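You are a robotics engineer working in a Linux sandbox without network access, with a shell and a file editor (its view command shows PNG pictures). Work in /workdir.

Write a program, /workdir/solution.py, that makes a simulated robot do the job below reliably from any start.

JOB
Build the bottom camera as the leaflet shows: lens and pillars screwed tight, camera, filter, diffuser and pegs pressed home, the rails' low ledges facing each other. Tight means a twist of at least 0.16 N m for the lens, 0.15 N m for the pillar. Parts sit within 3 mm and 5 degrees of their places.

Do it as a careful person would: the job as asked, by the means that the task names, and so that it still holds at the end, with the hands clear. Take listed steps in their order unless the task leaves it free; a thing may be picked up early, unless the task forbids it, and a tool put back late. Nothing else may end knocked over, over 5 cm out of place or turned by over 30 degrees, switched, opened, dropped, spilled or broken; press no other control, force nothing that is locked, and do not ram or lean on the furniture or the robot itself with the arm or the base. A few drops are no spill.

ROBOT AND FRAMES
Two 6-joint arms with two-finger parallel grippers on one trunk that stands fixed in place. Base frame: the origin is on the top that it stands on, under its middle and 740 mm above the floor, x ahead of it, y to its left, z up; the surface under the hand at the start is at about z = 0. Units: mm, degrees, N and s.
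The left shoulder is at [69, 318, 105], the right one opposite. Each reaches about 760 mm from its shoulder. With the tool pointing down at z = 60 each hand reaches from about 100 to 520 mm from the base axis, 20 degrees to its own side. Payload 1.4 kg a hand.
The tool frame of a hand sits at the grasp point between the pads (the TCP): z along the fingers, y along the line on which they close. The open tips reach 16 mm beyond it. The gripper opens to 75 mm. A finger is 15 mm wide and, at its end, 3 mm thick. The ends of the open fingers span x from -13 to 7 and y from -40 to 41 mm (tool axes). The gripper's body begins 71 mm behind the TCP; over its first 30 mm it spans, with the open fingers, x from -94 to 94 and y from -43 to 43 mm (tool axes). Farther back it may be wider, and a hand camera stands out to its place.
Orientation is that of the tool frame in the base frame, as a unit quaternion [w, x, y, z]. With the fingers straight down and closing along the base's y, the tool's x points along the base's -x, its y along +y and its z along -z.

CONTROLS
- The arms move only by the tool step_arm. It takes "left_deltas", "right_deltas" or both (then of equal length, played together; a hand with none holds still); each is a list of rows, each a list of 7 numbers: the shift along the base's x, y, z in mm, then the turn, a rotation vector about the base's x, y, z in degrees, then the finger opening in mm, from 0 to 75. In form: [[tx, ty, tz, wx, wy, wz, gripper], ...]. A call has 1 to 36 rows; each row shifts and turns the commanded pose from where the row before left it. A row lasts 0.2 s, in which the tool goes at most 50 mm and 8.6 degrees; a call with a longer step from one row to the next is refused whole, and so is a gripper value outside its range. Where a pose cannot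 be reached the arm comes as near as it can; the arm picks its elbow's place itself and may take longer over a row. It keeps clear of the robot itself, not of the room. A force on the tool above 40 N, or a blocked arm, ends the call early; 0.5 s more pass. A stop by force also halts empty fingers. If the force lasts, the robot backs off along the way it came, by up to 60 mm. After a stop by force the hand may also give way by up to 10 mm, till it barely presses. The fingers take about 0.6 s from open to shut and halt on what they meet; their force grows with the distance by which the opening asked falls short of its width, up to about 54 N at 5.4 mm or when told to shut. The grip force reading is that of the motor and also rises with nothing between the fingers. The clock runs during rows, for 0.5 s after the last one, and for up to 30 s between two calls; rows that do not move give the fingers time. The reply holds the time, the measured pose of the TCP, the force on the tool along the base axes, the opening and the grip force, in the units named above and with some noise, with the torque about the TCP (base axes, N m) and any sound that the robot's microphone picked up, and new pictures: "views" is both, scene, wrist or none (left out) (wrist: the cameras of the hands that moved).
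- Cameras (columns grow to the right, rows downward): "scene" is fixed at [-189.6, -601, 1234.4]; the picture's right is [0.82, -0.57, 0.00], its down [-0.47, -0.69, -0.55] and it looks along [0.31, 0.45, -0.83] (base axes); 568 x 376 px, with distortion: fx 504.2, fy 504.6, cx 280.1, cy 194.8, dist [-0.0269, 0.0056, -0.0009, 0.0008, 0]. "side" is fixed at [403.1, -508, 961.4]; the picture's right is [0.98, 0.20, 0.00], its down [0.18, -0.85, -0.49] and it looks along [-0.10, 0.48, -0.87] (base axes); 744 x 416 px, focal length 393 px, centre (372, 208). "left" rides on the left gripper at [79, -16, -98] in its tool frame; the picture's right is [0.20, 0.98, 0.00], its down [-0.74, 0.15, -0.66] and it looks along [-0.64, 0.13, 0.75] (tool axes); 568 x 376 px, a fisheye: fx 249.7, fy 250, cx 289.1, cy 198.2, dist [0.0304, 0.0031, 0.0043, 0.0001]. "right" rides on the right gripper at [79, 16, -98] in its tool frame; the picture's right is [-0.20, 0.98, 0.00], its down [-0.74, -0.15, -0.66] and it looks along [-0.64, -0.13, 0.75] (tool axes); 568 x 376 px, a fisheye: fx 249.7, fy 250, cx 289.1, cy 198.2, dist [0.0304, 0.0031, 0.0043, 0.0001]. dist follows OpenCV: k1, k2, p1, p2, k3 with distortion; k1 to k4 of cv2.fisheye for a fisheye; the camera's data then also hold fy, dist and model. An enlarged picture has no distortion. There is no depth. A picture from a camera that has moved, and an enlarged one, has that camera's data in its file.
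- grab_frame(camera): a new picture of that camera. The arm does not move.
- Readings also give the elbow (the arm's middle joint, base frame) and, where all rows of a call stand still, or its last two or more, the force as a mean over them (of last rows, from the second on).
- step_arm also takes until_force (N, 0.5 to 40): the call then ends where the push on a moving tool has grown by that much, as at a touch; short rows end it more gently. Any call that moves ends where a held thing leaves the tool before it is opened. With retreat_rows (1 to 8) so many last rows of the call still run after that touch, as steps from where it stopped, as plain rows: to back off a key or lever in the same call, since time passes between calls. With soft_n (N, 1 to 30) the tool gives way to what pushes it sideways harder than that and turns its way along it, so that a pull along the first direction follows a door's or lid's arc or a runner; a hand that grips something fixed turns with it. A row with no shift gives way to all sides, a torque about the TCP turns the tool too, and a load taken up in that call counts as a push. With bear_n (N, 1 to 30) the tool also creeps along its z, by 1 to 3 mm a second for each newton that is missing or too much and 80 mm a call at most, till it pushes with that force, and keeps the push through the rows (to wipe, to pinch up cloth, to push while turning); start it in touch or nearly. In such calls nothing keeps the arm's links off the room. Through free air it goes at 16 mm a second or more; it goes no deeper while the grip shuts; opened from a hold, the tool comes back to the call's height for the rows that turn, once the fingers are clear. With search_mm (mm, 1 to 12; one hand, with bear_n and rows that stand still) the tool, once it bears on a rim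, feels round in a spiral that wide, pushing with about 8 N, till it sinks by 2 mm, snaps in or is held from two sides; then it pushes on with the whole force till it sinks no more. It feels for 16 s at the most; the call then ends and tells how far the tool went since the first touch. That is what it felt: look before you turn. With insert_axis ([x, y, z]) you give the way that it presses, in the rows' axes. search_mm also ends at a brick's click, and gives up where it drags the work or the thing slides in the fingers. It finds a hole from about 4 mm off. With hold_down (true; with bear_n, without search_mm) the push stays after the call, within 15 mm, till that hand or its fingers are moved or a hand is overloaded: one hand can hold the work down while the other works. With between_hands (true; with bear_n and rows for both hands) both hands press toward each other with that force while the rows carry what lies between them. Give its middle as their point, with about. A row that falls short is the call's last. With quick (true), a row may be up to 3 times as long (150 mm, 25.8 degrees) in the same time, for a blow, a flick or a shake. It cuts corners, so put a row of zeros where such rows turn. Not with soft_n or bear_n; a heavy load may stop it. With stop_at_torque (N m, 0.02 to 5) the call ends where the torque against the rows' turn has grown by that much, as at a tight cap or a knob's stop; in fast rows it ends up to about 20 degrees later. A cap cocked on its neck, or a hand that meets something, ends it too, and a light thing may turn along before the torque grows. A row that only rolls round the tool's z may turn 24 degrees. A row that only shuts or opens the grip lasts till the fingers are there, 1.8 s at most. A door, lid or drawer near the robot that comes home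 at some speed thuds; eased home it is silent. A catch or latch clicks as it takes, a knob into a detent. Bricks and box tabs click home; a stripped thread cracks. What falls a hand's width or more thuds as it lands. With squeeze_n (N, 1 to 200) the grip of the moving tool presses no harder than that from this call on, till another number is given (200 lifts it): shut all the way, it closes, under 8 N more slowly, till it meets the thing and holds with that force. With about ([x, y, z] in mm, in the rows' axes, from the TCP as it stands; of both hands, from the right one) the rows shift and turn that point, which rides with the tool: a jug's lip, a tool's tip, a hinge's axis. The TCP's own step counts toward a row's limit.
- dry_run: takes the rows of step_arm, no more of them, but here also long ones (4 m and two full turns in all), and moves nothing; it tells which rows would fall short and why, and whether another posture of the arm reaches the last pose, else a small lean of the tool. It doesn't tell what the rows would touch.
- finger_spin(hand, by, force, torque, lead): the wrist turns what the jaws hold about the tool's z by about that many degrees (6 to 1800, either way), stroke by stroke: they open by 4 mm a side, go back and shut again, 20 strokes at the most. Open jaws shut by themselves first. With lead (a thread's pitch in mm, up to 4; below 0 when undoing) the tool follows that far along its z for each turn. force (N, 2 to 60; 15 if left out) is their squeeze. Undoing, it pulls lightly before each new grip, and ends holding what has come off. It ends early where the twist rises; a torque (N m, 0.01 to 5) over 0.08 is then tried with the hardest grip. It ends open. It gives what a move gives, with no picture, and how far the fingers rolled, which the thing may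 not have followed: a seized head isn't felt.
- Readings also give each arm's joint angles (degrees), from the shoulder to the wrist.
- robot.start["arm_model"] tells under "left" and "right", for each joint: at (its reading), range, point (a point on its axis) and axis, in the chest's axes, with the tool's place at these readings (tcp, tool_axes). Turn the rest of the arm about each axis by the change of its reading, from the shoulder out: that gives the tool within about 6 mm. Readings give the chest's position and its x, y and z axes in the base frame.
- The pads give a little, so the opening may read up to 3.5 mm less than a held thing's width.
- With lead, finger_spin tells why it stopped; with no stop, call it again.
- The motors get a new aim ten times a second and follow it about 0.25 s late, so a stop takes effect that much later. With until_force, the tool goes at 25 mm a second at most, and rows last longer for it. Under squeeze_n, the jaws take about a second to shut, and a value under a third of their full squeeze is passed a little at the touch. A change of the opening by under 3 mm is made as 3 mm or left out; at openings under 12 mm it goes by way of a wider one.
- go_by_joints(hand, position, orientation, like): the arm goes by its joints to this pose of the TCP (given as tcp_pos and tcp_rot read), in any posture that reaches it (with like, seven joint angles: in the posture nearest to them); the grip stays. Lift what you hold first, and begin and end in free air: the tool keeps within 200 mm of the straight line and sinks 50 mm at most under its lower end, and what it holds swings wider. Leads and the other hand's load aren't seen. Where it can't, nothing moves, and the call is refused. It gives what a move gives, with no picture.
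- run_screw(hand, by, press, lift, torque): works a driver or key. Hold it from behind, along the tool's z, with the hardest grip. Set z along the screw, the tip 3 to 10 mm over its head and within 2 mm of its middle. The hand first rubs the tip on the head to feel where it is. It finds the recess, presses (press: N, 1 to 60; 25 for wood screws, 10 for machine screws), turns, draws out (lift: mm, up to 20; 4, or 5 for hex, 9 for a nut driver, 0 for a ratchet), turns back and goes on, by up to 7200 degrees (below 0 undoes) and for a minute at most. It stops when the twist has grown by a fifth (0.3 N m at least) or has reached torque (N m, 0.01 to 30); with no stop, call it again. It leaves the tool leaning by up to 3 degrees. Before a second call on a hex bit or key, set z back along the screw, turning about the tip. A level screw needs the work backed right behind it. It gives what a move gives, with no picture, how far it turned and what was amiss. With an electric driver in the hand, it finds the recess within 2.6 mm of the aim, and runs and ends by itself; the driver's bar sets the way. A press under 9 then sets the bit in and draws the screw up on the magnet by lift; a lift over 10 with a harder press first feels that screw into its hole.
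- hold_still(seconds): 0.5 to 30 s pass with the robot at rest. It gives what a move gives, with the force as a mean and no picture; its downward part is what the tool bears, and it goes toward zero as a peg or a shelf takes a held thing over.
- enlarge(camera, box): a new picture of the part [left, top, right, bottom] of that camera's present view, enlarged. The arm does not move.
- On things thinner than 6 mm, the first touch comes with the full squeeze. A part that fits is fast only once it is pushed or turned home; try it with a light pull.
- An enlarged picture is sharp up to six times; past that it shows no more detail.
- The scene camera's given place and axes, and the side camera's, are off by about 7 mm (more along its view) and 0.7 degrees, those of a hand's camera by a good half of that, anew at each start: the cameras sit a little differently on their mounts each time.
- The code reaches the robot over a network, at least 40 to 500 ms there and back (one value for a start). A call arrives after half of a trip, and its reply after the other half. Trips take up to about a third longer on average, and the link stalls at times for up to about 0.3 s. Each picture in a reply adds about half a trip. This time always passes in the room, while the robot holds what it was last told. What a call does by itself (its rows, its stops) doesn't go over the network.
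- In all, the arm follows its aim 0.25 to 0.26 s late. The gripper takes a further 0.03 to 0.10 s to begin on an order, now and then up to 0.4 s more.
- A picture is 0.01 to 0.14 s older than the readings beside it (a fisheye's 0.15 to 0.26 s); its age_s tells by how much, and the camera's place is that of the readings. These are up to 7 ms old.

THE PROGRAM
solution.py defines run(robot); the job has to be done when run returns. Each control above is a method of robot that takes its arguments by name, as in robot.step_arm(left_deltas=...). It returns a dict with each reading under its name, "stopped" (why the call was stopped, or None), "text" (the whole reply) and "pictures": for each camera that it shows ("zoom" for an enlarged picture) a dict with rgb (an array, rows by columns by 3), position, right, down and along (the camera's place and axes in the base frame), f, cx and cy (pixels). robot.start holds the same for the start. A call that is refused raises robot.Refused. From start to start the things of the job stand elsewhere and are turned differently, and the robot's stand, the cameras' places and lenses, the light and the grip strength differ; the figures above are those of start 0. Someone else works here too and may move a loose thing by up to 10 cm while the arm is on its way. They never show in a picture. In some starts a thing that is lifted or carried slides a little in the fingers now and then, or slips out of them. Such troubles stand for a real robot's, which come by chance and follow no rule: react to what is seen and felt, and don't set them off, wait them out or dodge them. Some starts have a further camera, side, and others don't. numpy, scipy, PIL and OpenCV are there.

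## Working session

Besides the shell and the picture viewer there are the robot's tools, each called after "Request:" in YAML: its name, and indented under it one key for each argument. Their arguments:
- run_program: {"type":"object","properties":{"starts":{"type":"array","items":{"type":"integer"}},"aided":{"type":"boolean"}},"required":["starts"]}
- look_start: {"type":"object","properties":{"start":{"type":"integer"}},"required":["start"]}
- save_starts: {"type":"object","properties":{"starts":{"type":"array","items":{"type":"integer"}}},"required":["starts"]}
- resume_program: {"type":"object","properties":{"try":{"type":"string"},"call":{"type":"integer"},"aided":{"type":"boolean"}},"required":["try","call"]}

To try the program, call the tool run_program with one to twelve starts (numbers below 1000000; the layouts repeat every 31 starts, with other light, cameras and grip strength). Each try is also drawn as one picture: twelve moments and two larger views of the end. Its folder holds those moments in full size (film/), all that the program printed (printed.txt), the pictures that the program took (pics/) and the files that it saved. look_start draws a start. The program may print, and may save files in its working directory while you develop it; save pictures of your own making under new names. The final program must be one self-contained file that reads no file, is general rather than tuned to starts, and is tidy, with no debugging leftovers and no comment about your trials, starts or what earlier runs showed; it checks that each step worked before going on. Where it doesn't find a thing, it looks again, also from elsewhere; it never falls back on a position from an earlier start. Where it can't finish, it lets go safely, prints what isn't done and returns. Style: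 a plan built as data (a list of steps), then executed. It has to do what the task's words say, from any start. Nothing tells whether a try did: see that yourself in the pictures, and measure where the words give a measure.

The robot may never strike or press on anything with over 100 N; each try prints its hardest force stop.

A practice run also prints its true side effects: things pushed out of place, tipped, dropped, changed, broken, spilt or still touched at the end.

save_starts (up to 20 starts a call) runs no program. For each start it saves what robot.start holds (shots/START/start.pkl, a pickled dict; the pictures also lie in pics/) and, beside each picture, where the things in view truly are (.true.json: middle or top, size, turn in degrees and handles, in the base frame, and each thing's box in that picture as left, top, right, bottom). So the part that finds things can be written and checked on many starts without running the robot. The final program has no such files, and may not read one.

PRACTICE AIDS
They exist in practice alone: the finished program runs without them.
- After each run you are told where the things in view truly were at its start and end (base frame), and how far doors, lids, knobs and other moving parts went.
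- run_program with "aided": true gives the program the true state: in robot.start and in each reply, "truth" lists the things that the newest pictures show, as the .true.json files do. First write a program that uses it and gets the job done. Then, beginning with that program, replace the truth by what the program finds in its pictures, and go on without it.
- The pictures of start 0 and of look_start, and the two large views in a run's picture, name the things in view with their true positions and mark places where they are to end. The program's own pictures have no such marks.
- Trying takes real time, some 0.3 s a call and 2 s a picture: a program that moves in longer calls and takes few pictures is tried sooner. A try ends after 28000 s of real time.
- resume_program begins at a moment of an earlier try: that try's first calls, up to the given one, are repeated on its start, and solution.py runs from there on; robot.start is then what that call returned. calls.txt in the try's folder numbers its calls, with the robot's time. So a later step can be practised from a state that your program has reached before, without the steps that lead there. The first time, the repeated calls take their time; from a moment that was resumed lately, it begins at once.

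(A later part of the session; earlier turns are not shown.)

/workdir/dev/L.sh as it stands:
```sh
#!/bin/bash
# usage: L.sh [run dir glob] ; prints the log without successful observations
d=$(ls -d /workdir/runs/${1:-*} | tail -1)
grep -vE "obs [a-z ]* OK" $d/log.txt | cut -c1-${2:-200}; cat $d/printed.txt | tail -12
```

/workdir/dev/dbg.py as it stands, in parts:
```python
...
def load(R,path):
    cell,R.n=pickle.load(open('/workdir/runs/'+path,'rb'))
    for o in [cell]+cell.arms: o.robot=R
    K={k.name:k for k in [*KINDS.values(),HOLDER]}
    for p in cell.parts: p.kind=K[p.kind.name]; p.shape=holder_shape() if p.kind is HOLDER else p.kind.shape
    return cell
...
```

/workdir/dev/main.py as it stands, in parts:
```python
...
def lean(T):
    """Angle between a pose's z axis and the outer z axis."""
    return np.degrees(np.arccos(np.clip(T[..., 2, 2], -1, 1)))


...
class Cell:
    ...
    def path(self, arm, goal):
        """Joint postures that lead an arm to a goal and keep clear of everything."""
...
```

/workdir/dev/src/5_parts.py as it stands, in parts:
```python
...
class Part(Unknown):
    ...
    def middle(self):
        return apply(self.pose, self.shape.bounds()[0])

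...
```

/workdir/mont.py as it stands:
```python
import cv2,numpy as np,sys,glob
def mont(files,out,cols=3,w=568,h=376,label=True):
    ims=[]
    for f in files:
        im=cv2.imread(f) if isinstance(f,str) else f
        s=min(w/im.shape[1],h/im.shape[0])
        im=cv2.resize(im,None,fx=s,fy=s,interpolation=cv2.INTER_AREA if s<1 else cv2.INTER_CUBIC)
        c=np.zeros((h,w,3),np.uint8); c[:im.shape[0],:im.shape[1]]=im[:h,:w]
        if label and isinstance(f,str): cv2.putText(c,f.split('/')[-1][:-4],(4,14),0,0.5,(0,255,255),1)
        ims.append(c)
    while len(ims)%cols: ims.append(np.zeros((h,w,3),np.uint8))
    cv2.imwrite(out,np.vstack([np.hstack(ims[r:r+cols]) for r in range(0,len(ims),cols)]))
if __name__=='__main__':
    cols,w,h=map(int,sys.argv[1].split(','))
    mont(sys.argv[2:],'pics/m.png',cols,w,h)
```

```bash
cd /workdir/dev/src; cat 75_find*
```

```text
# ---------------------------------------------------------------- finding things

@dataclass(eq=False)
class Sighting:
    kind: Kind
    pose: np.ndarray
    merit: float    # from 0 to 1: how well both colour and edges agree

    @property
    def middle(self):
        return apply(self.pose, self.kind.shape.centroid())


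class Scan:
    """A whole picture, of a hand's camera or the scene's, in which things are sought by colour and edges.

    A pixel's tints are its brightness, red less green and blue less green, as logarithms, and
    taken against those of the table, which cancels the light and the camera's colour cast."""

    def __init__(self, cell, arm=None, sought=None):
        self.cell, self.arm, self.sought = cell, arm, sought
        self.view = arm.picture() if arm else View(cell.robot.start["pictures"]["scene"])
        self.camera = arm.camera_place.pose if arm else self.view.read_pose
        grid = np.moveaxis(np.mgrid[:self.view.size[1]:4, :self.view.size[0]:4][::-1], 0, -1)
        self.rays = self.view.rays(grid.reshape(-1, 2))
        self.shown = self.rays[:, 2] > 0.5
        if arm:
            self.shown &= ~cell.hidden(arm, apply(inv(self.camera), self.level(0)[0]), sought, 3)
        logs = np.log(cv2.GaussianBlur(self.view.rgb.astype(np.float32), (0, 0), 0.8) + 15)
        tints = logs @ np.float32([(1 / 3, 1, 0), (1 / 3, -1, -1), (1 / 3, 0, 1)])
        sample = tints[::4, ::4].reshape(-1, 3)[self.level(0)[1]]
        if len(sample) < 50:
            raise Trouble("the table is out of sight")
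        sample = sample[np.abs(sample[:, 0] - np.median(sample[:, 0])) < 0.4]
        greenest = sample[sample[:, 1:].sum(1) <= np.percentile(sample[:, 1:].sum(1), 30)]
        self.tints = tints - np.median(greenest, axis=0)
        self.open = cv2.resize(np.float32(self.shown.reshape(grid.shape[:2])), tuple(self.view.size))

    def level(self, height):
        """Where every fourth pixel's ray meets a level, and which of these are near and in plain view."""
        depth = (self.camera[2, 3] - height) / np.maximum(-self.rays @ self.camera[2, :3], 0.05)
        points = apply(self.camera, self.rays * depth[:, None])
        near = depth < 680 if self.arm else norm(points - 250 * EX, axis=1) < 400
        return points, self.shown & near & self.cell.bench.is_on(points)

    def mask(self, colour):
        mask = np.float32(cv2.inRange(self.tints, *map(np.float32, colour)) > 0)
        return cv2.GaussianBlur(mask, (0, 0), 1.2) * self.open

    def sample(self, maps, points):
        uv = self.view.pixels(apply(inv(self.camera), points)).clip(-9, 9999)
        return cv2.remap(maps, uv.astype(np.float32), None, cv2.INTER_LINEAR)

    def patches(self, kind, rest):
        """Poses at rest in which a kind's colour fills its shape, with bare table round it."""
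        middle, size = apply(rest, kind.shape.centroid()), kind.shape.bounds()[1]
        body = apply(rest, kind.shape.scatter()) - middle
        extent = np.ptp(body, axis=0)
        around = body * (1 + (32, 32, 0) / extent)
        around = around[~kind.shape.hides(apply(inv(rest), 1e5 * EZ), apply(inv(rest), around + middle), 3)][:64]
        inside = body[:64] if kind.marks is None else kind.marks - middle
        maps = np.dstack([self.mask(kind.colour), self.mask(BARE), self.open])
        points, good = self.level(middle[2] + inside[:, 2].mean())
        good &= maps[::4, ::4, 0].ravel() > 0.4

        def poses(places):
            return pose(places * (1, 1, 0) + middle * EZ, places * EZ)

        def scores(places):
            within, beside = (self.sample(maps, apply(poses(places), each)).mean(1) for each in (inside, around))
            within, beside = (each / each[:, 2:].clip(0.7) for each in (within, beside))
            return within[:, 0] * beside[:, 1] - beside[:, 0] / 2

        if not good.any():
            return []
        yaws = RANDOM.uniform(-180, 180, 1200)
        offsets = apply(turned(EZ, yaws), RANDOM.choice(inside, (1200, 1)))[:, 0]
        places = np.c_[(RANDOM.choice(points[good], 1200) - offsets)[:, :2], yaws]
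        for width in (1, 0.6, 0.3, 0.15, 0):
            values, peaks = scores(places), []
            while len(peaks) < 5 and values.max() > 0.16 - 0.1 * width:
                peaks.append((values.max(), places[values.argmax()]))
                apart = apply(inv(poses(peaks[-1][1])), places)
                values[(np.abs(apart) < 0.8 * extent + 8)[:, :2].all(1)] = 0
            if not peaks:
                return []
            places = np.array([place for _, place in peaks])
            jitter = RANDOM.normal(size=(90, 1, 3)) * width * (3 + size / 20, 3 + size / 20, 3 + 300 / size)
            places = np.vstack([places, *(places + jitter)])
        return [(value, poses(place) @ pose(-middle) @ rest) for value, place in peaks if value > 0.4 * peaks[0][0]]

    def find(self, kind, rests):
        sightings = []
        for value, T in (patch for rest in rests for patch in self.patches(kind, rest)):
            quality, T, _ = max((self.cell.try_out(self.arm, self.view, kind, each, self.sought)
                                 for each in kind.either_way(T)), key=lambda tried: tried[0])
            if quality > 0.3:
                sightings.append(Sighting(kind, T, quality * np.sqrt(value)))
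        return sightings


def overviews(cell, side, sought=None):
    """Scans of the whole bench from high above it, with the wrists tipped to one side."""
    for arm in cell.arms:
        for heading in range(120, -31, -30):
            posture = MIRROR[arm.side] * (heading, 105, -82, 0, -42 * side, -90 * side)
            if cell.is_free(arm, posture):
                with suppress(Trouble):
                    cell.make_room(arm)
                    cell.travel(arm, posture)
                    yield Scan(cell, arm, sought)


def depth_in_others(cell, kind, T, sought):
    """How deep a thing at T would lie within the known things."""
    balls = kind.shape.balls()
    return -Obstacles(cell.things([sought]), cell.bench).gaps(apply(T, balls[:, :3])[None], balls[:, 3], floor=-99)[0]


def likeliest(cell, sightings, sought=None):
    """One sighting for each place, the best supported first, but none inside a known thing."""
    def near(one):
        return [other for other in sightings if other.kind is one.kind and norm(other.middle - one.middle) < 20]

    sightings = sorted(sightings, key=lambda one: -one.merit - 0.1 * sum(other.merit for other in near(one)))
    while sightings:
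        best = sightings[0]
        same = near(best)
        sightings = [other for other in sightings if other not in same]
        if depth_in_others(cell, best.kind, best.pose, sought) < 16:
            yield best


def end_evidence(view, kind, fit, flip, hidden):
    """How much a picture speaks for a fit and against the same turned end for end."""
    evidence = fit.evidence(view.fit(kind.shape, fit.pose @ flip, np.eye(6), hidden) or fit)
    if kind.knurl:
        evidence += 8 * (view.stripes(fit.pose, *kind.knurl) - view.stripes(fit.pose @ flip, *kind.knurl))
    return evidence


def confirm(cell, sighting, part=None):
    """Looks at a sighting from close by; if it is real, the part (or a new one) is put there."""
    kind, ways = sighting.kind, sighting.kind.either_way(sighting.pose)
    best, evidence, flip = 0, 0, inv(ways[0]) @ ways[-1]
    for attempt in range(4):
        arm = cell.visit(sighting.middle, anew=attempt > 0)
        view = arm.picture(apply(sighting.pose, kind.shape.corners() * 1.2))
        cell.observe_rest(arm, view, [part])
        qualities, poses, fits = zip(*(cell.try_out(arm, view, kind, T, part) for T in ways))
        way = int(np.argmax(qualities))
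        if qualities[way] > max(0.45, best - 0.1):
            ways = kind.either_way(poses[way])[::-1 if way else 1]
            evidence += (-1) ** way * end_evidence(view, kind, fits[way], flip,
                                                   lambda points: cell.hidden(arm, points, part))
        best = max(best, *qualities)
        cell.robot.p('   CONFIRM', kind.name, sighting.middle, round(sighting.merit, 2), np.array(qualities), round(evidence, 1))
        if best < 0.35 + 0.07 * attempt or best > 0.45 and depth_in_others(cell, kind, ways[0], part) > 8:
            return None
        if best > 0.6 - 0.02 * attempt and (len(ways) == 1 or abs(evidence) > 9):
            break
    part = part or cell.add(kind, pose(), np.zeros(6))
    part.reset(ways[0 if evidence > 0 else -1], loosely(kind))
    cell.observe(arm, view, part)
    return part


def find_base(cell):
    """Seeks the base from above, then from close by; gives it with the arm that sees it."""
    for side in (1, -1, 1):
        sightings = []
        for scan in overviews(cell, side):
            sightings += scan.find(BASE, BASE.rests)
            if any(sighting.merit > 0.6 for sighting in sightings):
                break
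        for sighting in itertools.islice(likeliest(cell, sightings), 4):
            arm = cell.visit(sighting.middle, distance=280)
            for closer in itertools.islice(likeliest(cell, Scan(cell, arm).find(BASE, BASE.rests)), 2):
                base = cell.add(BASE, closer.pose, resting(15, 7))
                if cell.observe(arm, arm.picture(base.outline()), base, least_quality=0.55):
                    return arm, base
                cell.parts.remove(base)
    raise Trouble("the base can't be found")


def calibrate_on_base(cell):
    """Finds the base and, by looking at it from several sides, the errors of both arms."""
    first, base = find_base(cell)
    for arm in sorted(cell.arms, key=lambda each: each is not first):
        cell.make_room(arm)
        for distance in (300, 280, 230, 230, 230):
            posture = cell.vantage(arm, base.middle, distance, anew=True)
            if posture is not None:
                cell.travel(arm, posture)
                cell.look(arm, base)


def survey(cell, stock):
    """Finds the base, the leaflet and as many things of each kind as stock tells."""
    cell.bench.find_top(Scan(cell))
    for arm in cell.arms:
        arm.renew_aim()
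        cell.calibrate_hand(arm)
        arm.follow([np.array([arm.angles[0], 105, -82, 0, 0, 0])])
    calibrate_on_base(cell)
    missing = dict(stock)
    for side in (1, -1, 1):
        sightings = []
        for scan in overviews(cell, side):
            cell.bench.note(scan)
            sightings += [sighting for kind in missing for sighting in scan.find(kind, kind.rests[:1])]
        cell.bench.find_leaflet()
        for kind in missing:
            for sighting in itertools.islice(likeliest(cell, [s for s in sightings if s.kind is kind]), 8):
                part = confirm(cell, sighting)
                for place in PEG_PLACES if part and kind is HOLDER else ():
                    part.shape = holder_shape()
                    cell.add(PEG, pose(place), (1, 1, 1, 1, 1, 0), part)
                missing[kind] -= part is not None
                if not missing[kind]:
                    break
        missing = {kind: count for kind, count in missing.items() if count}
        if not missing:
            cell.wary = False
            return
    raise Trouble("not found: " + ", ".join(kind.name for kind in missing))


def locate(cell, part):
    """Makes sure of where a part is, and seeks it if it is gone."""
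    def found_in(scans):
        sightings = [sighting for scan in scans for sighting in scan.find(part.kind, part.kind.rests)]
        return any(confirm(cell, sighting, part) for sighting in itertools.islice(likeliest(cell, sightings, part), 3))

    def seen_from(anew, distance):
        arm = cell.visit(part.middle, anew, distance)
        return cell.look(arm, part) or found_in([Scan(cell, arm, part)])

    cell.wary = True
    found = seen_from(False, 230) or seen_from(True, 300) or seen_from(True, 300) \
        or found_in(overviews(cell, 1, part)) or found_in(overviews(cell, -1, part))
    cell.wary = False
    if not found:
        raise Trouble(f"the {part.kind.name} can't be found")
```

```bash
cd /workdir/dev/src; cat 90_mount*; cat ../build.py ../sub.py
```

```text
# ---------------------------------------------------------------- mounting

@dataclass(eq=False)
class Step:
    """One part's place in the assembly, and how it is fixed there."""
    kind: Kind
    on: Kind            # what carries it
    place: np.ndarray   # its final pose on that
    free: float         # from this height above its place on, it touches nothing
    seat: float = 0     # at this height it rests before it is fixed
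    fix: object = None
    thread: float = 0   # degrees from the start of its thread to the end
    squeezes: tuple = ()    # grips to run it down, and to tighten it: one that slips past tight
    leeway: tuple = skews(0)    # how far from straight it may be put on

    def misfit(self, part, support):
        """How far a part is from its place: to the side, above it, and by the turn."""
        T = inv(support.pose @ self.place @ part.kind.turns) @ part.pose
        T = T[T[:, 0, 0].argmax()]
        return norm(T[:2, 3]), T[2, 3], lean(T) if part.kind.symmetry == ROUND else norm(twist(T)[3:])

    def is_seated(self, part, support, skew=0):
        aside, above, angle = self.misfit(part, support)
        return aside < 4 and -3 < above < self.seat + 2.5 and angle < 4 + skew


# Where a part is tried, in the tool's x and y, if it doesn't go into its seat.
ASIDES = 2.5 * np.array([(0, 0), (0, 0), (1, 0), (-1, 0), (0, 1), (0, -1), *CORNERS, (2, 0), (-2, 0)])
STROKE_STEP = 7.5
STROKE_TURNS = turned(EZ, -np.arange(0, 720, STROKE_STEP))
LOOSE, TIGHT = 0.13, 0.29   # twists read at the wrist, whose own friction adds about 0.08 N m


def see_assembly(cell, arm, part):
    """Looks at a mounted part, or else at what is under it; seeks the base if none of them shows."""
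    while not cell.look(arm, part):
        if not part.parent:
            locate(cell, part)
            raise Trouble("the base was not where it had been")
        part = part.parent


def lower_in(cell, arm, step, support):
    """Lowers the held part into its seat; where it doesn't sink, tries a little to the side."""
    part = arm.held
    turn = easiest_turn(cell, arm, part, arm.grasp, support.pose @ step.place, step.leeway)
    place = step.place @ turn

    def target(height, aside=(0, 0)):
        T = raised(support.pose @ place, height) @ inv(part.value)
        return pose(aside[0] * np.cross(EZ, T[:3, 1]) + aside[1] * T[:3, 1]) @ T

    cell.travel(arm, arm.solve(target(step.free + 18)))
    see_assembly(cell, arm, support)
    see(cell, arm, part, support)
    for aside in ASIDES:
        home_in(cell, arm, lambda: target(step.free + 6, aside), part.value[:3, 3], [part, support], 0.8)
        cell.robot.rel(part, support.pose @ place, 'hover')
        arm.glide(target(step.seat, aside), 3, rest=0)
        arm.glide(target(step.seat, aside), 3, push=part.kind.weight + 3)
        part.loosen((0.7, 0.2, 0.7, 0.5, 1, 0.5))
        see(cell, arm, part, support)
        cell.robot.rel(part, support.pose @ place, 'down')
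        if step.is_seated(part, support, lean(turn)):
            arm.held, spin = None, np.degrees(np.arctan2(turn[1, 0], turn[0, 0]))
            part.reset(step.place @ pose(step.seat * EZ, spin * EZ), (0.4, 0.4, 0.5, 0.4, 0.4, 0.5), support)
            return
        arm.glide(raised(arm.pose, 6), 4)
    raise Trouble(f"the {part.kind.name} doesn't go into its seat")


def ease_open(arm):
    """Lets go of a fixed part without ever pulling at it; a light pull undoes a press fit."""
    arm.follow([arm.angles], 8, rest=0, push=3)
    arm.set_grip(arm.grasp.width + PLAY)


def bear_down(arm):
    """Pushes ever harder until a snap is heard, and tells whether it was."""
    arm.heard.clear()
    posture = arm.angles.copy()
    for force in (10, 16, 22, 27, 31, 34):
        arm.follow([posture], 5, push=force)
        arm.robot.p('   PUSH', force, arm.reading('force'), arm.pose[:3, 3], arm.heard)
        if "snap" in arm.heard:
            break
    return arm.heard[-1:] == ["snap"]


def press_top(cell, arm, part):
    """Presses on a part with the fingertips; the open hand is round the part before and after."""
    height, opening = part.kind.top
    around = inv(part.pose) @ arm.pose
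    tips = around.copy()
    tips[:3, 3] = height * EZ - tips[:3, :3] @ (1, 0, 14)
    arm.glide(raised(part.pose @ pose((0, 0, tips[2, 3] - around[2, 3])) @ around, 10), 8)
    arm.set_grip(opening)
    see(cell, arm, part)
    home_in(cell, arm, lambda: raised(part.pose @ tips, 7), 14 * EZ, [part], 1.2, rise=6, tries=4)
    arm.glide(part.pose @ tips, 3)
    snapped = bear_down(arm)
    arm.glide(raised(arm.pose, 8), 6)
    arm.set_grip(arm.grasp.width + PLAY)
    return snapped


def press(cell, arm, part, step):
    snapped = bear_down(arm)
    ease_open(arm)
    if not (snapped and arm.heard[-1] == "snap" or press_top(cell, arm, part)):
        raise Trouble(f"the {part.kind.name} doesn't snap home")
    part.nudge(np.r_[-step.seat * EZ, 0, 0, 0])


def arcs(cell, arm, part, grasp):
    """The unbroken runs of clockwise turns through which a hand can keep a grasp, with their worth."""
    angles = arm.solve(part.pose @ STROKE_TURNS @ grasp.tool)
    slack = arm.linkage.slack(angles)
    near, far = arm.gaps(np.nan_to_num(angles), cell.obstacles(arm, [part], alone=True), grasp.width + PLAY)
    for worth, good in ((1, (slack > 5) & (near > 3) & (far > 8)), (0.6, (slack > 3) & (near > 2) & (far > 3))):
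        for run in np.split(np.arange(len(good)), np.flatnonzero(np.diff(good)) + 1):
            if good[run[0]] and len(run) > 2:
                yield worth * (len(run) - 1) * (1 if grasp.mounts else 0.6) * 0.8 ** grasp.cost, run


def sweep(arm, part, start, end, **options):
    """Takes the hand round a part's axis, from one of the STROKE_TURNS to another."""
    turns = STROKE_TURNS[np.linspace(start, end, abs(end - start) + 1).round().astype(int)]
    arm.follow(arm.solve(part.pose @ turns @ arm.grasp.tool), 45, **options)


def screw(cell, arm, part, step):
    """Turns a part home, stroke by stroke, with a grip that slips once it is tight."""
    ease_open(arm)
    choices = [(worth * (1 + 0.15 * (hand is arm) + 0.1 * (grasp is arm.grasp)), hand, grasp, arc)
               for hand in cell.arms for grasp in part.kind.grasps if lean(grasp.tool) > 115
               for worth, arc in arcs(cell, hand, part, grasp)]
    if not choices:
        raise Trouble(f"the {part.kind.name} can't be turned")
    _, hand, grasp, arc = max(choices, key=lambda choice: choice[0])
    cell.robot.p('   ARC', hand.side, round(180 - lean(grasp.tool)), len(arc))
    first, middle, (light, firm), to_go = arc[0], arc[len(arc) // 2], step.squeezes, step.thread
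    if hand is arm and grasp is arm.grasp:
        at = arc[norm(arm.solve(part.pose @ STROKE_TURNS[arc] @ grasp.tool) - arm.angles, axis=1).argmin()]
    else:
        draw_back(arm)
        hand.heard, arm, at = arm.heard, hand, middle
        approach(cell, arm, part, grasp, STROKE_TURNS[at])
    felt = 0
    while to_go > -700:
        testing = to_go <= 0 or felt > TIGHT
        if testing and arm.heard[-1:] == ["pop"]:
            sweep(arm, part, at, middle)
            at = middle
            if not press_top(cell, arm, part):
                raise Trouble(f"what carries the {part.kind.name} has come loose")
            arm.glide(part.pose @ STROKE_TURNS[at] @ grasp.tool, 6)
        start = max(first, middle - 4) if testing else first
        sweep(arm, part, at, start, rest=1)
        see(cell, arm, part, part.parent)
        home_in(cell, arm, lambda: part.pose @ STROKE_TURNS[start] @ grasp.tool, 8 * EZ,
                [part, part.parent], 1.5, rise=5, tries=3)
        cell.robot.p('   ', to_go, cell.robot.tr(part), cell.robot.tr(part.parent))
        at = min(arc[-1], start + (8 if testing else max(int(to_go / STROKE_STEP) + 2, 8)))
        shut(arm, part, grasp, firm if testing else light)
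        sweep(arm, part, start, at, rest=3, push=8 if testing else 4, gently=True)
        felt = arm.reading("wrist_torque")[2]
        arm.robot.p('   STROKE', at - start, felt, arm.reading('force'), arm.heard[-2:])
        ease_open(arm)
        to_go -= (at - start) * STROKE_STEP
        if (testing or to_go <= 0) and felt > TIGHT and arm.heard[-1:] != ["pop"]:
            part.value[2, 3] = step.place[2, 3]
            return arm
        if testing and felt > LOOSE:
            firm = min(1.2 * firm, 55)
        part.value[2, 3] = step.place[2, 3] + step.seat * max(0, to_go / step.thread)
        part.loosen((0, 0, 0.5, 0, 0, 0))
    raise Trouble(f"the {part.kind.name} doesn't get tight")


def mount(cell, step, part, support):
    """Brings a part to its seat, or takes hold of it there, fixes it, and looks at the result."""
    if part.parent is support and step.is_seated(part, support):
        if not step.fix:
            return
        arm, grasp, _ = route(cell, part, part.pose)[-1]
        approach(cell, arm, part, grasp, easiest_turn(cell, arm, part, grasp, part.pose))
        shut(arm, part, grasp)
    else:
        arm = fetch(cell, part, support.pose @ step.place, step.leeway)
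        lower_in(cell, arm, step, support)
    if step.fix:
        arm = step.fix(cell, arm, part, step) or arm
    draw_back(arm)
    part.loosen((1, 1, 1.5, 1, 1, 1))
    see(cell, arm, part, support)
    cell.robot.rel(part, support.pose @ step.place, 'END')
    aside, above, angle = step.misfit(part, support)
    if np.hypot(aside, above) > 3 or angle > 4:
        raise Trouble(f"the {part.kind.name} doesn't sit in its place")


def recover(cell):
    """Brings the hands into free air after a trouble; a hand keeps what it still holds."""
    for arm in cell.arms:
        if arm.grasp:
            arm.grasp.cost += 0.7
        if arm.held and arm.set_grip(0) < arm.grasp.width - 6:
            part, arm.held = arm.held, None
            part.reset(pose(part.middle * (1, 1, 0)) @ part.kind.rests[-1], resting(1, 1))
        if arm.grasp and arm.pose[2, 3] < 200:
            if arm.held:
                arm.glide(raised(arm.pose, 15))
            else:
                ease_open(arm)
                draw_back(arm)
        arm.grasp = arm.held and arm.grasp
        arm.renew_aim()


def carry_out(cell, step, mounted):
    """Does one step with a part that is not yet mounted, and tries again after a trouble."""
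    support = next(part for part in cell.parts if part.kind is step.on)
    part = min((part for part in cell.parts if part.kind is step.kind and part not in mounted),
               key=lambda part: min(hold_costs(arm, part.kind, part.kind.grasps, part.pose,
                                               cell.obstacles(arm, [part], alone=True)).min() for arm in cell.arms))
    for attempt in range(ATTEMPTS):
        try:
            if attempt:
                recover(cell)
                if not isinstance(part.parent, Arm):
                    locate(cell, part)
            mount(cell, step, part, support)
            return part
        except (Trouble, cell.robot.Refused) as trouble:
            print(f"{step.kind.name}: {trouble}")
            cell.robot.p('TROUBLE', trouble)
    raise Trouble(f"giving up on the {step.kind.name}")


def let_go(cell):
    """Sets down what a hand still holds, and takes both hands clear of the work."""
    for arm in cell.arms:
        places = stopovers(cell, arm.held, cell.obstacles(arm), 60, also=[pose()]) if arm.held else []
        for T in places:
            with suppress(Trouble):
                if arm.held:
                    set_down(cell, arm, T)
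        cell.park(arm)


# ---------------------------------------------------------------- the job

ATTEMPTS = 8
STOCK = {PLATE: 1, HOLDER: 1, LIGHT: 1, DIFFUSER: 1, RAIL: 2, CAMERA: 1, FILTER: 1, LENS: 1, PILLAR: 4}
PLAN = [
    Step(CAMERA, BASE, pose((0, 0, 14)), 9.5, 1.2, press),
    Step(LENS, CAMERA, pose((0, 0, 41)), 4, 3.3, screw, 1440, (9, 25)),
    Step(FILTER, LENS, pose((0, 0, 40)), 8, 1.2, press),
    *(Step(PILLAR, BASE, pose((72 * a, 54 * b, 14)), 12, 5, screw, 1440, (32, 32)) for a, b in CORNERS),
    Step(PLATE, BASE, pose((0, 0, 94)), 13),
    Step(LIGHT, PLATE, pose((0, 0, 6)), 10),
    Step(DIFFUSER, LIGHT, pose((0, 0, 22)), 6, 1.2, press),
    *(Step(PEG, PLATE, pose((64 * a, 28 * b, -2)), 8, 4.5, press) for a, b in CORNERS),
    *(Step(RAIL, PLATE, turned(EZ, side) @ pose((0, 28, 56)), 9, leeway=RAIL.skews) for side in (0, 180)),
]


def run(robot):
    cell, mounted = Cell(robot), []
    try:
        survey(cell, STOCK)
        for step in PLAN:
            mounted.append(carry_out(cell, step, mounted))
    except (Trouble, robot.Refused) as trouble:
        print(f"Stopped: {trouble}. Not mounted:", ", ".join(step.kind.name for step in PLAN[len(mounted):]))
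        with suppress(Trouble, robot.Refused):
            recover(cell)
    with suppress(Trouble, robot.Refused):
        let_go(cell)
import glob,sys
src=''.join(open(f).read() for f in sorted(glob.glob('/workdir/dev/src/[0-9]*.py')))
open('/workdir/dev/main.py','w').write(src.rstrip()+'\n')
import glob
def sub(p,*pairs):
    p=glob.glob('/workdir/dev/src/'+p+'*')[0] if '/' not in p else p
    s=open(p).read()
    for a,b in pairs:
        assert a in s,(p,a)
        s=s.replace(a,b)
    open(p,'w').write(s)
```

```bash
cd /workdir; dev/L.sh 036_start0 170 | tail -32 | grep -v miss; echo ======; dev/L.sh 036_start6 170 | grep -v miss | awk '/DROP/{f=1} f' | head -50; ls runs/036_start6 runs/036_start6/film
```

```text
[348 904] DROP filter 0.25 [292.34 504.26  53.98]
[358 916]      obs peg BAD q0.00 v0.6 s0 [ 0.  0. -0.  0.  0. -0.] 1.02s
[358 916] FOUND filter [282, 500, 6] yaw 17 tilt 0 z [0, 12] est [294.3 504.7   6. ] lean 0.0
[358 916] CHECKPOINT d358
[372 941] PICKED filter [280, 499, 30] yaw 17 tilt 1 z [24, 36] est [293.2 502.8  31.3] lean 0.5 zdot 1.00
[381 961] DONE filter None
[393 982] DROP peg 0.0 [476.92 352.23  64.81]
[403 995]      obs peg BAD q0.16 v0.6 s0 [ 0.21  2.03  0.    0.    0.01 -1.54] 1.31s
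[406 1000]    CONFIRM peg [511.79 427.53   6.99] 0.65 [0.83 0.74] 0.0
[408 1006]    CONFIRM peg [206.44  12.74   7.  ] 0.6 [0.5  0.85] -5.5
[410 1011]    CONFIRM peg [206.44  12.74   7.  ] 0.6 [0.78 0.89] -8.8
[412 1016]    CONFIRM peg [206.44  12.74   7.  ] 0.6 [0.69 0.86] -13.2
[412 1016] FOUND peg [198, 3, 7] yaw -46 tilt 90 z [-3, 17] est [203.6   4.3   6.9] lean 90.0
[412 1016] CHECKPOINT d412
[417 1030] WALL LIMIT
[417 1030] FINISHED
======
[131 495] DROP peg 0.25 [353.65 -35.95  80.41]
[141 509]      obs peg BAD q0.24 v1.0 s23 [-20.1  -10.21  -0.14   0.06   0.06  33.44] 1.31s
[141 509]      obs pillar BAD q0.52 v0.7 s3 [ 1.72 -1.56  0.57  0.02  0.1   0.05] 0.62s
[144 516]    CONFIRM peg [357.17 -31.1    7.  ] 0.35 [0.3  0.38] 0
[146 522]      obs pillar BAD q0.57 v0.6 s4 [ 2.22 -1.2   0.42 -0.01 -0.12  0.12] 0.81s
[146 522]    CONFIRM peg [357.17 -31.1    7.  ] 0.35 [0.08 0.07] 0
[148 529]      obs peg BAD q0.15 v1.0 s5 [-16.03   6.19   0.08   0.03   0.07  -3.55] 1.34s
[151 538]      obs peg BAD q0.37 v0.5 s20 [ -6.84 -12.11  -0.64  -0.17   0.12 -23.43] 1.50s
[154 544]      obs pillar BAD q0.55 v0.5 s0 [ 0.25  0.38  0.14 -0.05 -0.12  0.  ] 0.55s
[154 544]    CONFIRM peg [348.8   -7.53   6.99] 0.52 [0.44 0.39] 0
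[156 553]    CONFIRM peg [348.8   -7.53   6.99] 0.52 [0.24 0.21] 0
[158 558]    CONFIRM peg [348.8   -7.53   6.99] 0.52 [0.48 0.49] 0.8
[160 564]    CONFIRM peg [348.8   -7.53   6.99] 0.52 [0.18 0.22] 0.8
[188 638]    CONFIRM peg [353.03 -15.32   7.01] 0.56 [0.18 0.22] 0
[190 642]    CONFIRM peg [ 504.92 -118.89    6.99] 0.6 [0.48 0.44] 0.0
[192 646]    CONFIRM peg [352.94 -60.97   7.  ] 0.52 [0.34 0.32] 0
[220 705]    CONFIRM peg [ 161.38 -196.39    7.  ] 0.57 [0.64 0.64] -1.1
[223 719]    CONFIRM peg [ 166.76 -289.73    7.  ] 0.29 [0.64 0.37] 0.0
[223 719] TROUBLE1 the peg can't be found [([327.0, 169.0, 40.0], 0), ([321.0, 119.0, 40.0], 0), ([316.0, 69.0, 40.0], 0)]
[235 756] DROP peg 0.25 [382.61   1.93  87.62]
[246 778]      obs peg BAD q0.43 v1.0 s22 [ -6.56   4.39   0.09  -0.01   0.07 -36.36] 1.69s
[246 778]      obs peg BAD q0.14 v1.0 s7 [ 4.75  1.1  -0.01 -0.02  0.04 -0.76] 0.65s
[250 795]      obs peg BAD q0.05 v1.0 s1 [-0.95  1.24  0.06  0.    0.02 -0.13] 0.95s
[250 795]    CONFIRM peg [398.98 -14.45   7.01] 0.71 [0.23 0.2 ] 0
[252 800]      obs peg BAD q0.06 v1.0 s1 [-1.21  1.66  0.1   0.    0.03 -0.19] 0.64s
[252 800]    CONFIRM peg [365.2  -56.4    7.01] 0.55 [0.37 0.28] 0
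[254 812]      obs peg BAD q0.12 v1.0 s3 [-3.04  1.41  0.1   0.01  0.01 -0.29] 0.78s
[254 812]    CONFIRM peg [365.2  -56.4    7.01] 0.55 [0.23 0.21] 0
[256 817]      obs peg BAD q0.10 v0.9 s10 [-5.29  2.29  0.28  0.03 -0.01 -0.03] 0.89s
[256 817]    CONFIRM peg [434.83 -46.12   7.  ] 0.3 [0.05 0.06] 0
[259 833]      obs peg BAD q0.36 v0.8 s4 [ -7.09   2.66   0.08  -0.02   0.01 -13.16] 1.41s
[259 833]      obs pillar BAD q0.57 v1.0 s3 [-1.21  0.87  0.58 -0.1   0.08  0.32] 1.26s
[259 833]      obs peg BAD q0.07 v0.9 s1 [-0.03  2.03 -0.18  0.09 -0.02 -0.57] 0.64s
[263 850]      obs peg BAD q0.06 v1.0 s0 [ 0.84  0.6   0.01 -0.01  0.    0.04] 0.89s
[263 850]    CONFIRM peg [400.24  -1.71   7.  ] 0.43 [0.26 0.23] 0
[265 856]      obs pillar BAD q0.58 v0.8 s7 [ 1.22 -1.45  0.1  -0.16 -0.08  0.19] 1.29s
[265 856]      obs peg BAD q0.09 v1.0 s2 [-2.31  0.18  0.02  0.01 -0.03 -0.14] 0.86s
[265 856]    CONFIRM peg [366.46 -47.42   7.  ] 0.36 [0.16 0.18] 0
[268 869]      obs peg BAD q0.21 v0.7 s2 [ -2.98 -12.32   0.07  -0.04   0.03   3.7 ] 1.31s
[268 869]      obs peg BAD q0.03 v1.0 s6 [ 4.59  0.25 -0.29  0.   -0.03 -0.03] 0.84s
[272 884]      obs pillar BAD q0.56 v0.5 s0 [ 0.06  0.18 -0.16  0.01  0.01 -0.02] 0.07s
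[272 884]      obs peg BAD q0.06 v1.0 s1 [ 0.13  1.53  0.12  0.03  0.04 -0.39] 0.69s
[272 884]    CONFIRM peg [348.81 -39.85   7.  ] 0.3 [0.15 0.21] 0
[300 959]      obs pillar BAD q0.45 v0.5 s3 [ 0.57 -1.49  0.44 -0.04  0.1  -0.21] 1.25s
[300 959]      obs peg BAD q0.14 v1.0 s8 [ 2.15  4.71 -0.08  0.    0.02 -0.91] 0.50s
[300 959]    CONFIRM peg [386.2  -18.27   7.01] 0.63 [0.22 0.15] 0
[302 964]      obs peg BAD q0.07 v0.9 s0 [ 0.71 -0.09 -0.02 -0.   -0.    0.17] 0.78s
[302 964]    CONFIRM peg [353.74  -5.66   7.  ] 0.56 [0.18 0.12] 0
[305 976]      obs peg BAD q0.10 v1.0 s1 [ 1.32  1.5  -0.24  0.03  0.01 -0.39] 0.54s
[305 976]    CONFIRM peg [383.6   23.66   6.99] 0.53 [0.15 0.12] 0
runs/036_start6:
c0.pkl
calls.txt
film
film.png
log.txt
ov
pics
printed.txt
solution.py
texts.txt

runs/036_start6/film:
00_0s.png
01_25s.png
02_66s.png
03_95s.png
04_140s.png
05_266s.png
06_331s.png
07_474s.png
08_588s.png
09_730s.png
10_1018s.png
11_1094s.png
```

```bash
cd /workdir; ls runs/036_start6/ov | tr '\n' ' ' | cut -c1-900; echo; python mont.py 3,560,376 runs/036_start6/ov/0144.jpg runs/036_start6/ov/0148.jpg runs/036_start6/ov/0154.jpg runs/036_start6/ov/0158.jpg runs/036_start6/ov/0250.jpg runs/036_start6/ov/0259.jpg; python - <<'E'
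import sys; sys.path.insert(0,'/workdir/dev')
from dbg import *
c,n=pickle.load(open('/workdir/runs/036_start0/d412.pkl','rb'))
for p in c.parts: print(p.kind.name,p.middle.round(),round(lean(p.pose)))
E
```

```text
0003.jpg 0005.jpg 0009.jpg 0011.jpg 0015.jpg 0017.jpg 0019.jpg 0021.jpg 0023.jpg 0025.jpg 0028.jpg 0029.jpg 0031.jpg 0033.jpg 0035.jpg 0037.jpg 0039.jpg 0042.jpg 0044.jpg 0046.jpg 0048.jpg 0050.jpg 0053.jpg 0055.jpg 0057.jpg 0059.jpg 0061.jpg 0063.jpg 0066.jpg 0068.jpg 0070.jpg 0072.jpg 0074.jpg 0076.jpg 0078.jpg 0080.jpg 0083.jpg 0086.jpg 0088.jpg 0091.jpg 0094.jpg 0096.jpg 0098.jpg 0101.jpg 0103.jpg 0106.jpg 0108.jpg 0111.jpg 0113.jpg 0115.jpg 0117.jpg 0121.jpg 0123.jpg 0125.jpg 0127.jpg 0130.jpg 0141.jpg 0142.jpg 0144.jpg 0146.jpg 0148.jpg 0149.jpg 0151.jpg 0152.jpg 0154.jpg 0156.jpg 0158.jpg 0160.jpg 0167.jpg 0169.jpg 0171.jpg 0173.jpg 0176.jpg 0178.jpg 0180.jpg 0182.jpg 0184.jpg 0188.jpg 0190.jpg 0192.jpg 0210.jpg 0212.jpg 0216.jpg 0218.jpg 0220.jpg 0223.jpg 0227.jpg 0229.jpg 0231.jpg 0234.jpg 0246.jpg 0247.jpg 0250.jpg 0252.jpg 0254.jpg 0256.jpg 0259.jpg 0260.jpg 0263.jpg 0265.jpg 

base [328. 130.  13.] 0
plate [ 345. -121.   21.] 0
peg holder [469. 427.   7.] 0
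peg [436. 249.   7.] 90
peg [317. 440.   7.] 90
peg [204.   4.   7.] 90
peg [204.   4.   7.] 90
ring light [ 211. -367.   14.] 0
diffuser [ 564. -114.    8.] 0
rail [188. 442.   8.] 0
rail [467.  89.   8.] 0
camera [283. 299.  23.] 0
filter [ 92. -78.   6.] 0
lens [238. 574.  17.] 90
pillar [370. 369.  13.] 90
pillar [457. 602.  13.] 90
pillar [275. 380.  13.] 90
pillar [ 85. 491.  13.] 90
```

View /workdir/pics/m.png

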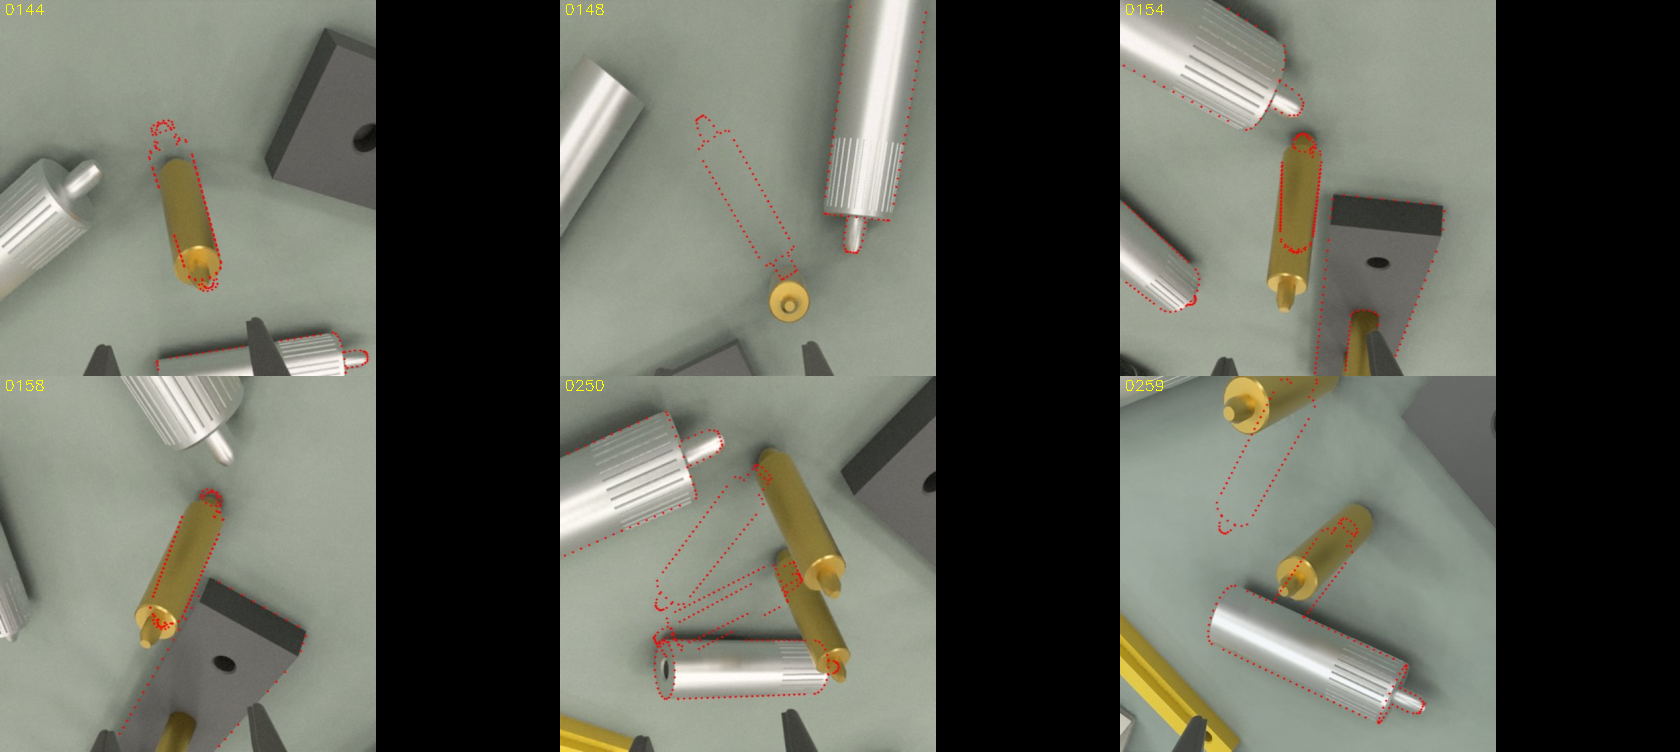

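```bash
cd /workdir/dev; cat t8.py t12.py; ls ../runs/036_start6/pics | sed -n '100,112p'; grep -n "grab_frame" ../runs/036_start6/texts.txt | awk '{print $1}' | cut -d: -f2 | tr '\n' ' '
```

```text
from sv import *
def pictures(run):
    calls=[int(l.split()[0]) for l in open(f'/workdir/runs/{run}/calls.txt') if re.search('enlarge|grab',l)]
    files=sorted((f for f in glob.glob(f'/workdir/runs/{run}/pics/*.png') if not os.path.basename(f).startswith('000')),key=lambda f:int(os.path.basename(f).split('_')[0]))
    side={int(l.split()[0]):('right' in l) for l in open(f'/workdir/runs/{run}/texts.txt') if re.search(r'^\d+ (enlarge|grab)',l)}
    return {c:(f,side.get(c)) for c,f in zip(calls,files)}
def getview(cell,f,side):
    d=json.load(open(f[:-3]+'json')); d['rgb']=cv2.imread(f)[:,:,::-1].copy(); v=View(d); a=cell.arms[side]; a.moved_to(v.read_pose@inv(a.read_camera)); return a,v
def cases(kind='pillar',runs=('031_start1','031_start3','031_start5','030_start1','030_start4','030_start11','030_start13')):
    for run in runs:
        P=pictures(run); s=int(run.split('start')[1]); T=[t for t in alltruth(s) if KINDS[t['name']].name==kind]
        for l in open(f'/workdir/runs/{run}/log.txt'):
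            if 'CHECKPOINT' in l: break
            m=re.match(r'\[(\d+) .*CONFIRM %s \[(.*?)\]'%kind,l)
            if m:
                mid=np.array(m[2].split(),float); t=min(T,key=lambda t:norm(mid-t['centre']))
                if norm(mid-t['centre'])>35: continue
                cell=load(F(),run+'/c0.pkl'); a,v=getview(cell,*P[int(m[1])]); a.reply={f'{a.side}_grip_width':40}
                p=min((p for p in cell.parts if p.kind.name==kind),key=lambda p:norm(p.middle-mid))
                yield run,int(m[1]),cell,a,v,p,truepose(t)
if __name__=='__main__':
    out=[]; ims=[]
    for run,n,cell,a,v,p,T in cases():
        best=max((cell.try_out(a,v,p.kind,nudged(T,RANDOM.normal(size=6)*(4,4,0,0,0,1)),p) for _ in range(14)),key=lambda r:r[0])
        out.append((run,n,best[0],best[1],best[2].pose)); p.reset(best[1],np.zeros(6)); 
        im=np.ascontiguousarray(v.rgb[:,:,::-1]); 
        for u,h in zip(v.pixels(best[2].points),best[2].hits): cv2.circle(im,tuple((u*16).astype(int)),24,(0,int(255*h),255-int(255*h)),-1,cv2.LINE_AA,4)
        im=cv2.resize(im,(240,240),interpolation=cv2.INTER_AREA); cv2.putText(im,f'{len(out)-1} q{best[0]:.2f}',(3,14),0,.5,(0,0,255),1); ims.append(im)
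    pickle.dump(out,open('ref.pkl','wb')); ims+=[ims[0]*0]*(-len(ims)%8)
    cv2.imwrite('/workdir/pics/m.png',np.vstack([np.hstack(ims[i:i+8]) for i in range(0,len(ims),8)]))
from t8 import *
class Rb(F):
    def __init__(s,st): s.start=pickle.load(open(f'/workdir/shots/{st}/start.pkl','rb'))
def fresh(st):
    cell=Cell(Rb(st)); cell.bench.find_top(Scan(cell)); return cell
if __name__=='__main__':
    run='035_start6'; cell=fresh(6); P=pictures(run); ims=[]
    for n in (25,30,32,34,36,40,70):
        a,v=getview(cell,*P[n]); a.picture=lambda points=None:v; a.reply=dict(a.reply); a.reply[a.side+'_grip_width']=40
        sc=Scan(cell,a); im=sc.view.rgb[:,:,::-1].copy(); im[sc.mask(GREY)>.5]=(0,0,255); im[sc.mask(BARE)>.5,1]=200
        print(n,[(round(val,2),twist(T).round().tolist()) for val,T in sc.patches(BASE,BASE.rests[0])])
        print('   ',[(round(s.merit,2),twist(s.pose).round().tolist()) for s in sc.find(BASE,BASE.rests)])
        ims.append(cv2.resize(im,(568,376)))
        if n==34: print(sc.tints[190:200:3,200:260:10].round(2)); print(sc.view.rgb[190:200:3,200:260:10])
    print([t for t in alltruth(6) if t['name']=='camera base'])
    ims+=[ims[0]*0]*2; cv2.imwrite('/workdir/pics/m.png',np.vstack([np.hstack(ims[i:i+3]) for i in range(0,9,3)]))
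138_zoom.png
140_zoom.json
140_zoom.png
143_zoom.json
143_zoom.png
146_zoom.json
146_zoom.png
148_zoom.json
148_zoom.png
150_zoom.json
150_zoom.png
155_zoom.json
155_zoom.png
15 17 19 21 23 25 28 53 55 57 59 61 63 66 68 70 72 74 76 142 149 152 163 165 167 169 171 173 176 178 180 182 184 186 195 197 199 201 203 205 208 210 212 214 216 218 247 260 269 275 277 279 281 283 285 288 290 292 294 296 298 307 309 311 313 315 317 320 322 324 326 328 330 
```

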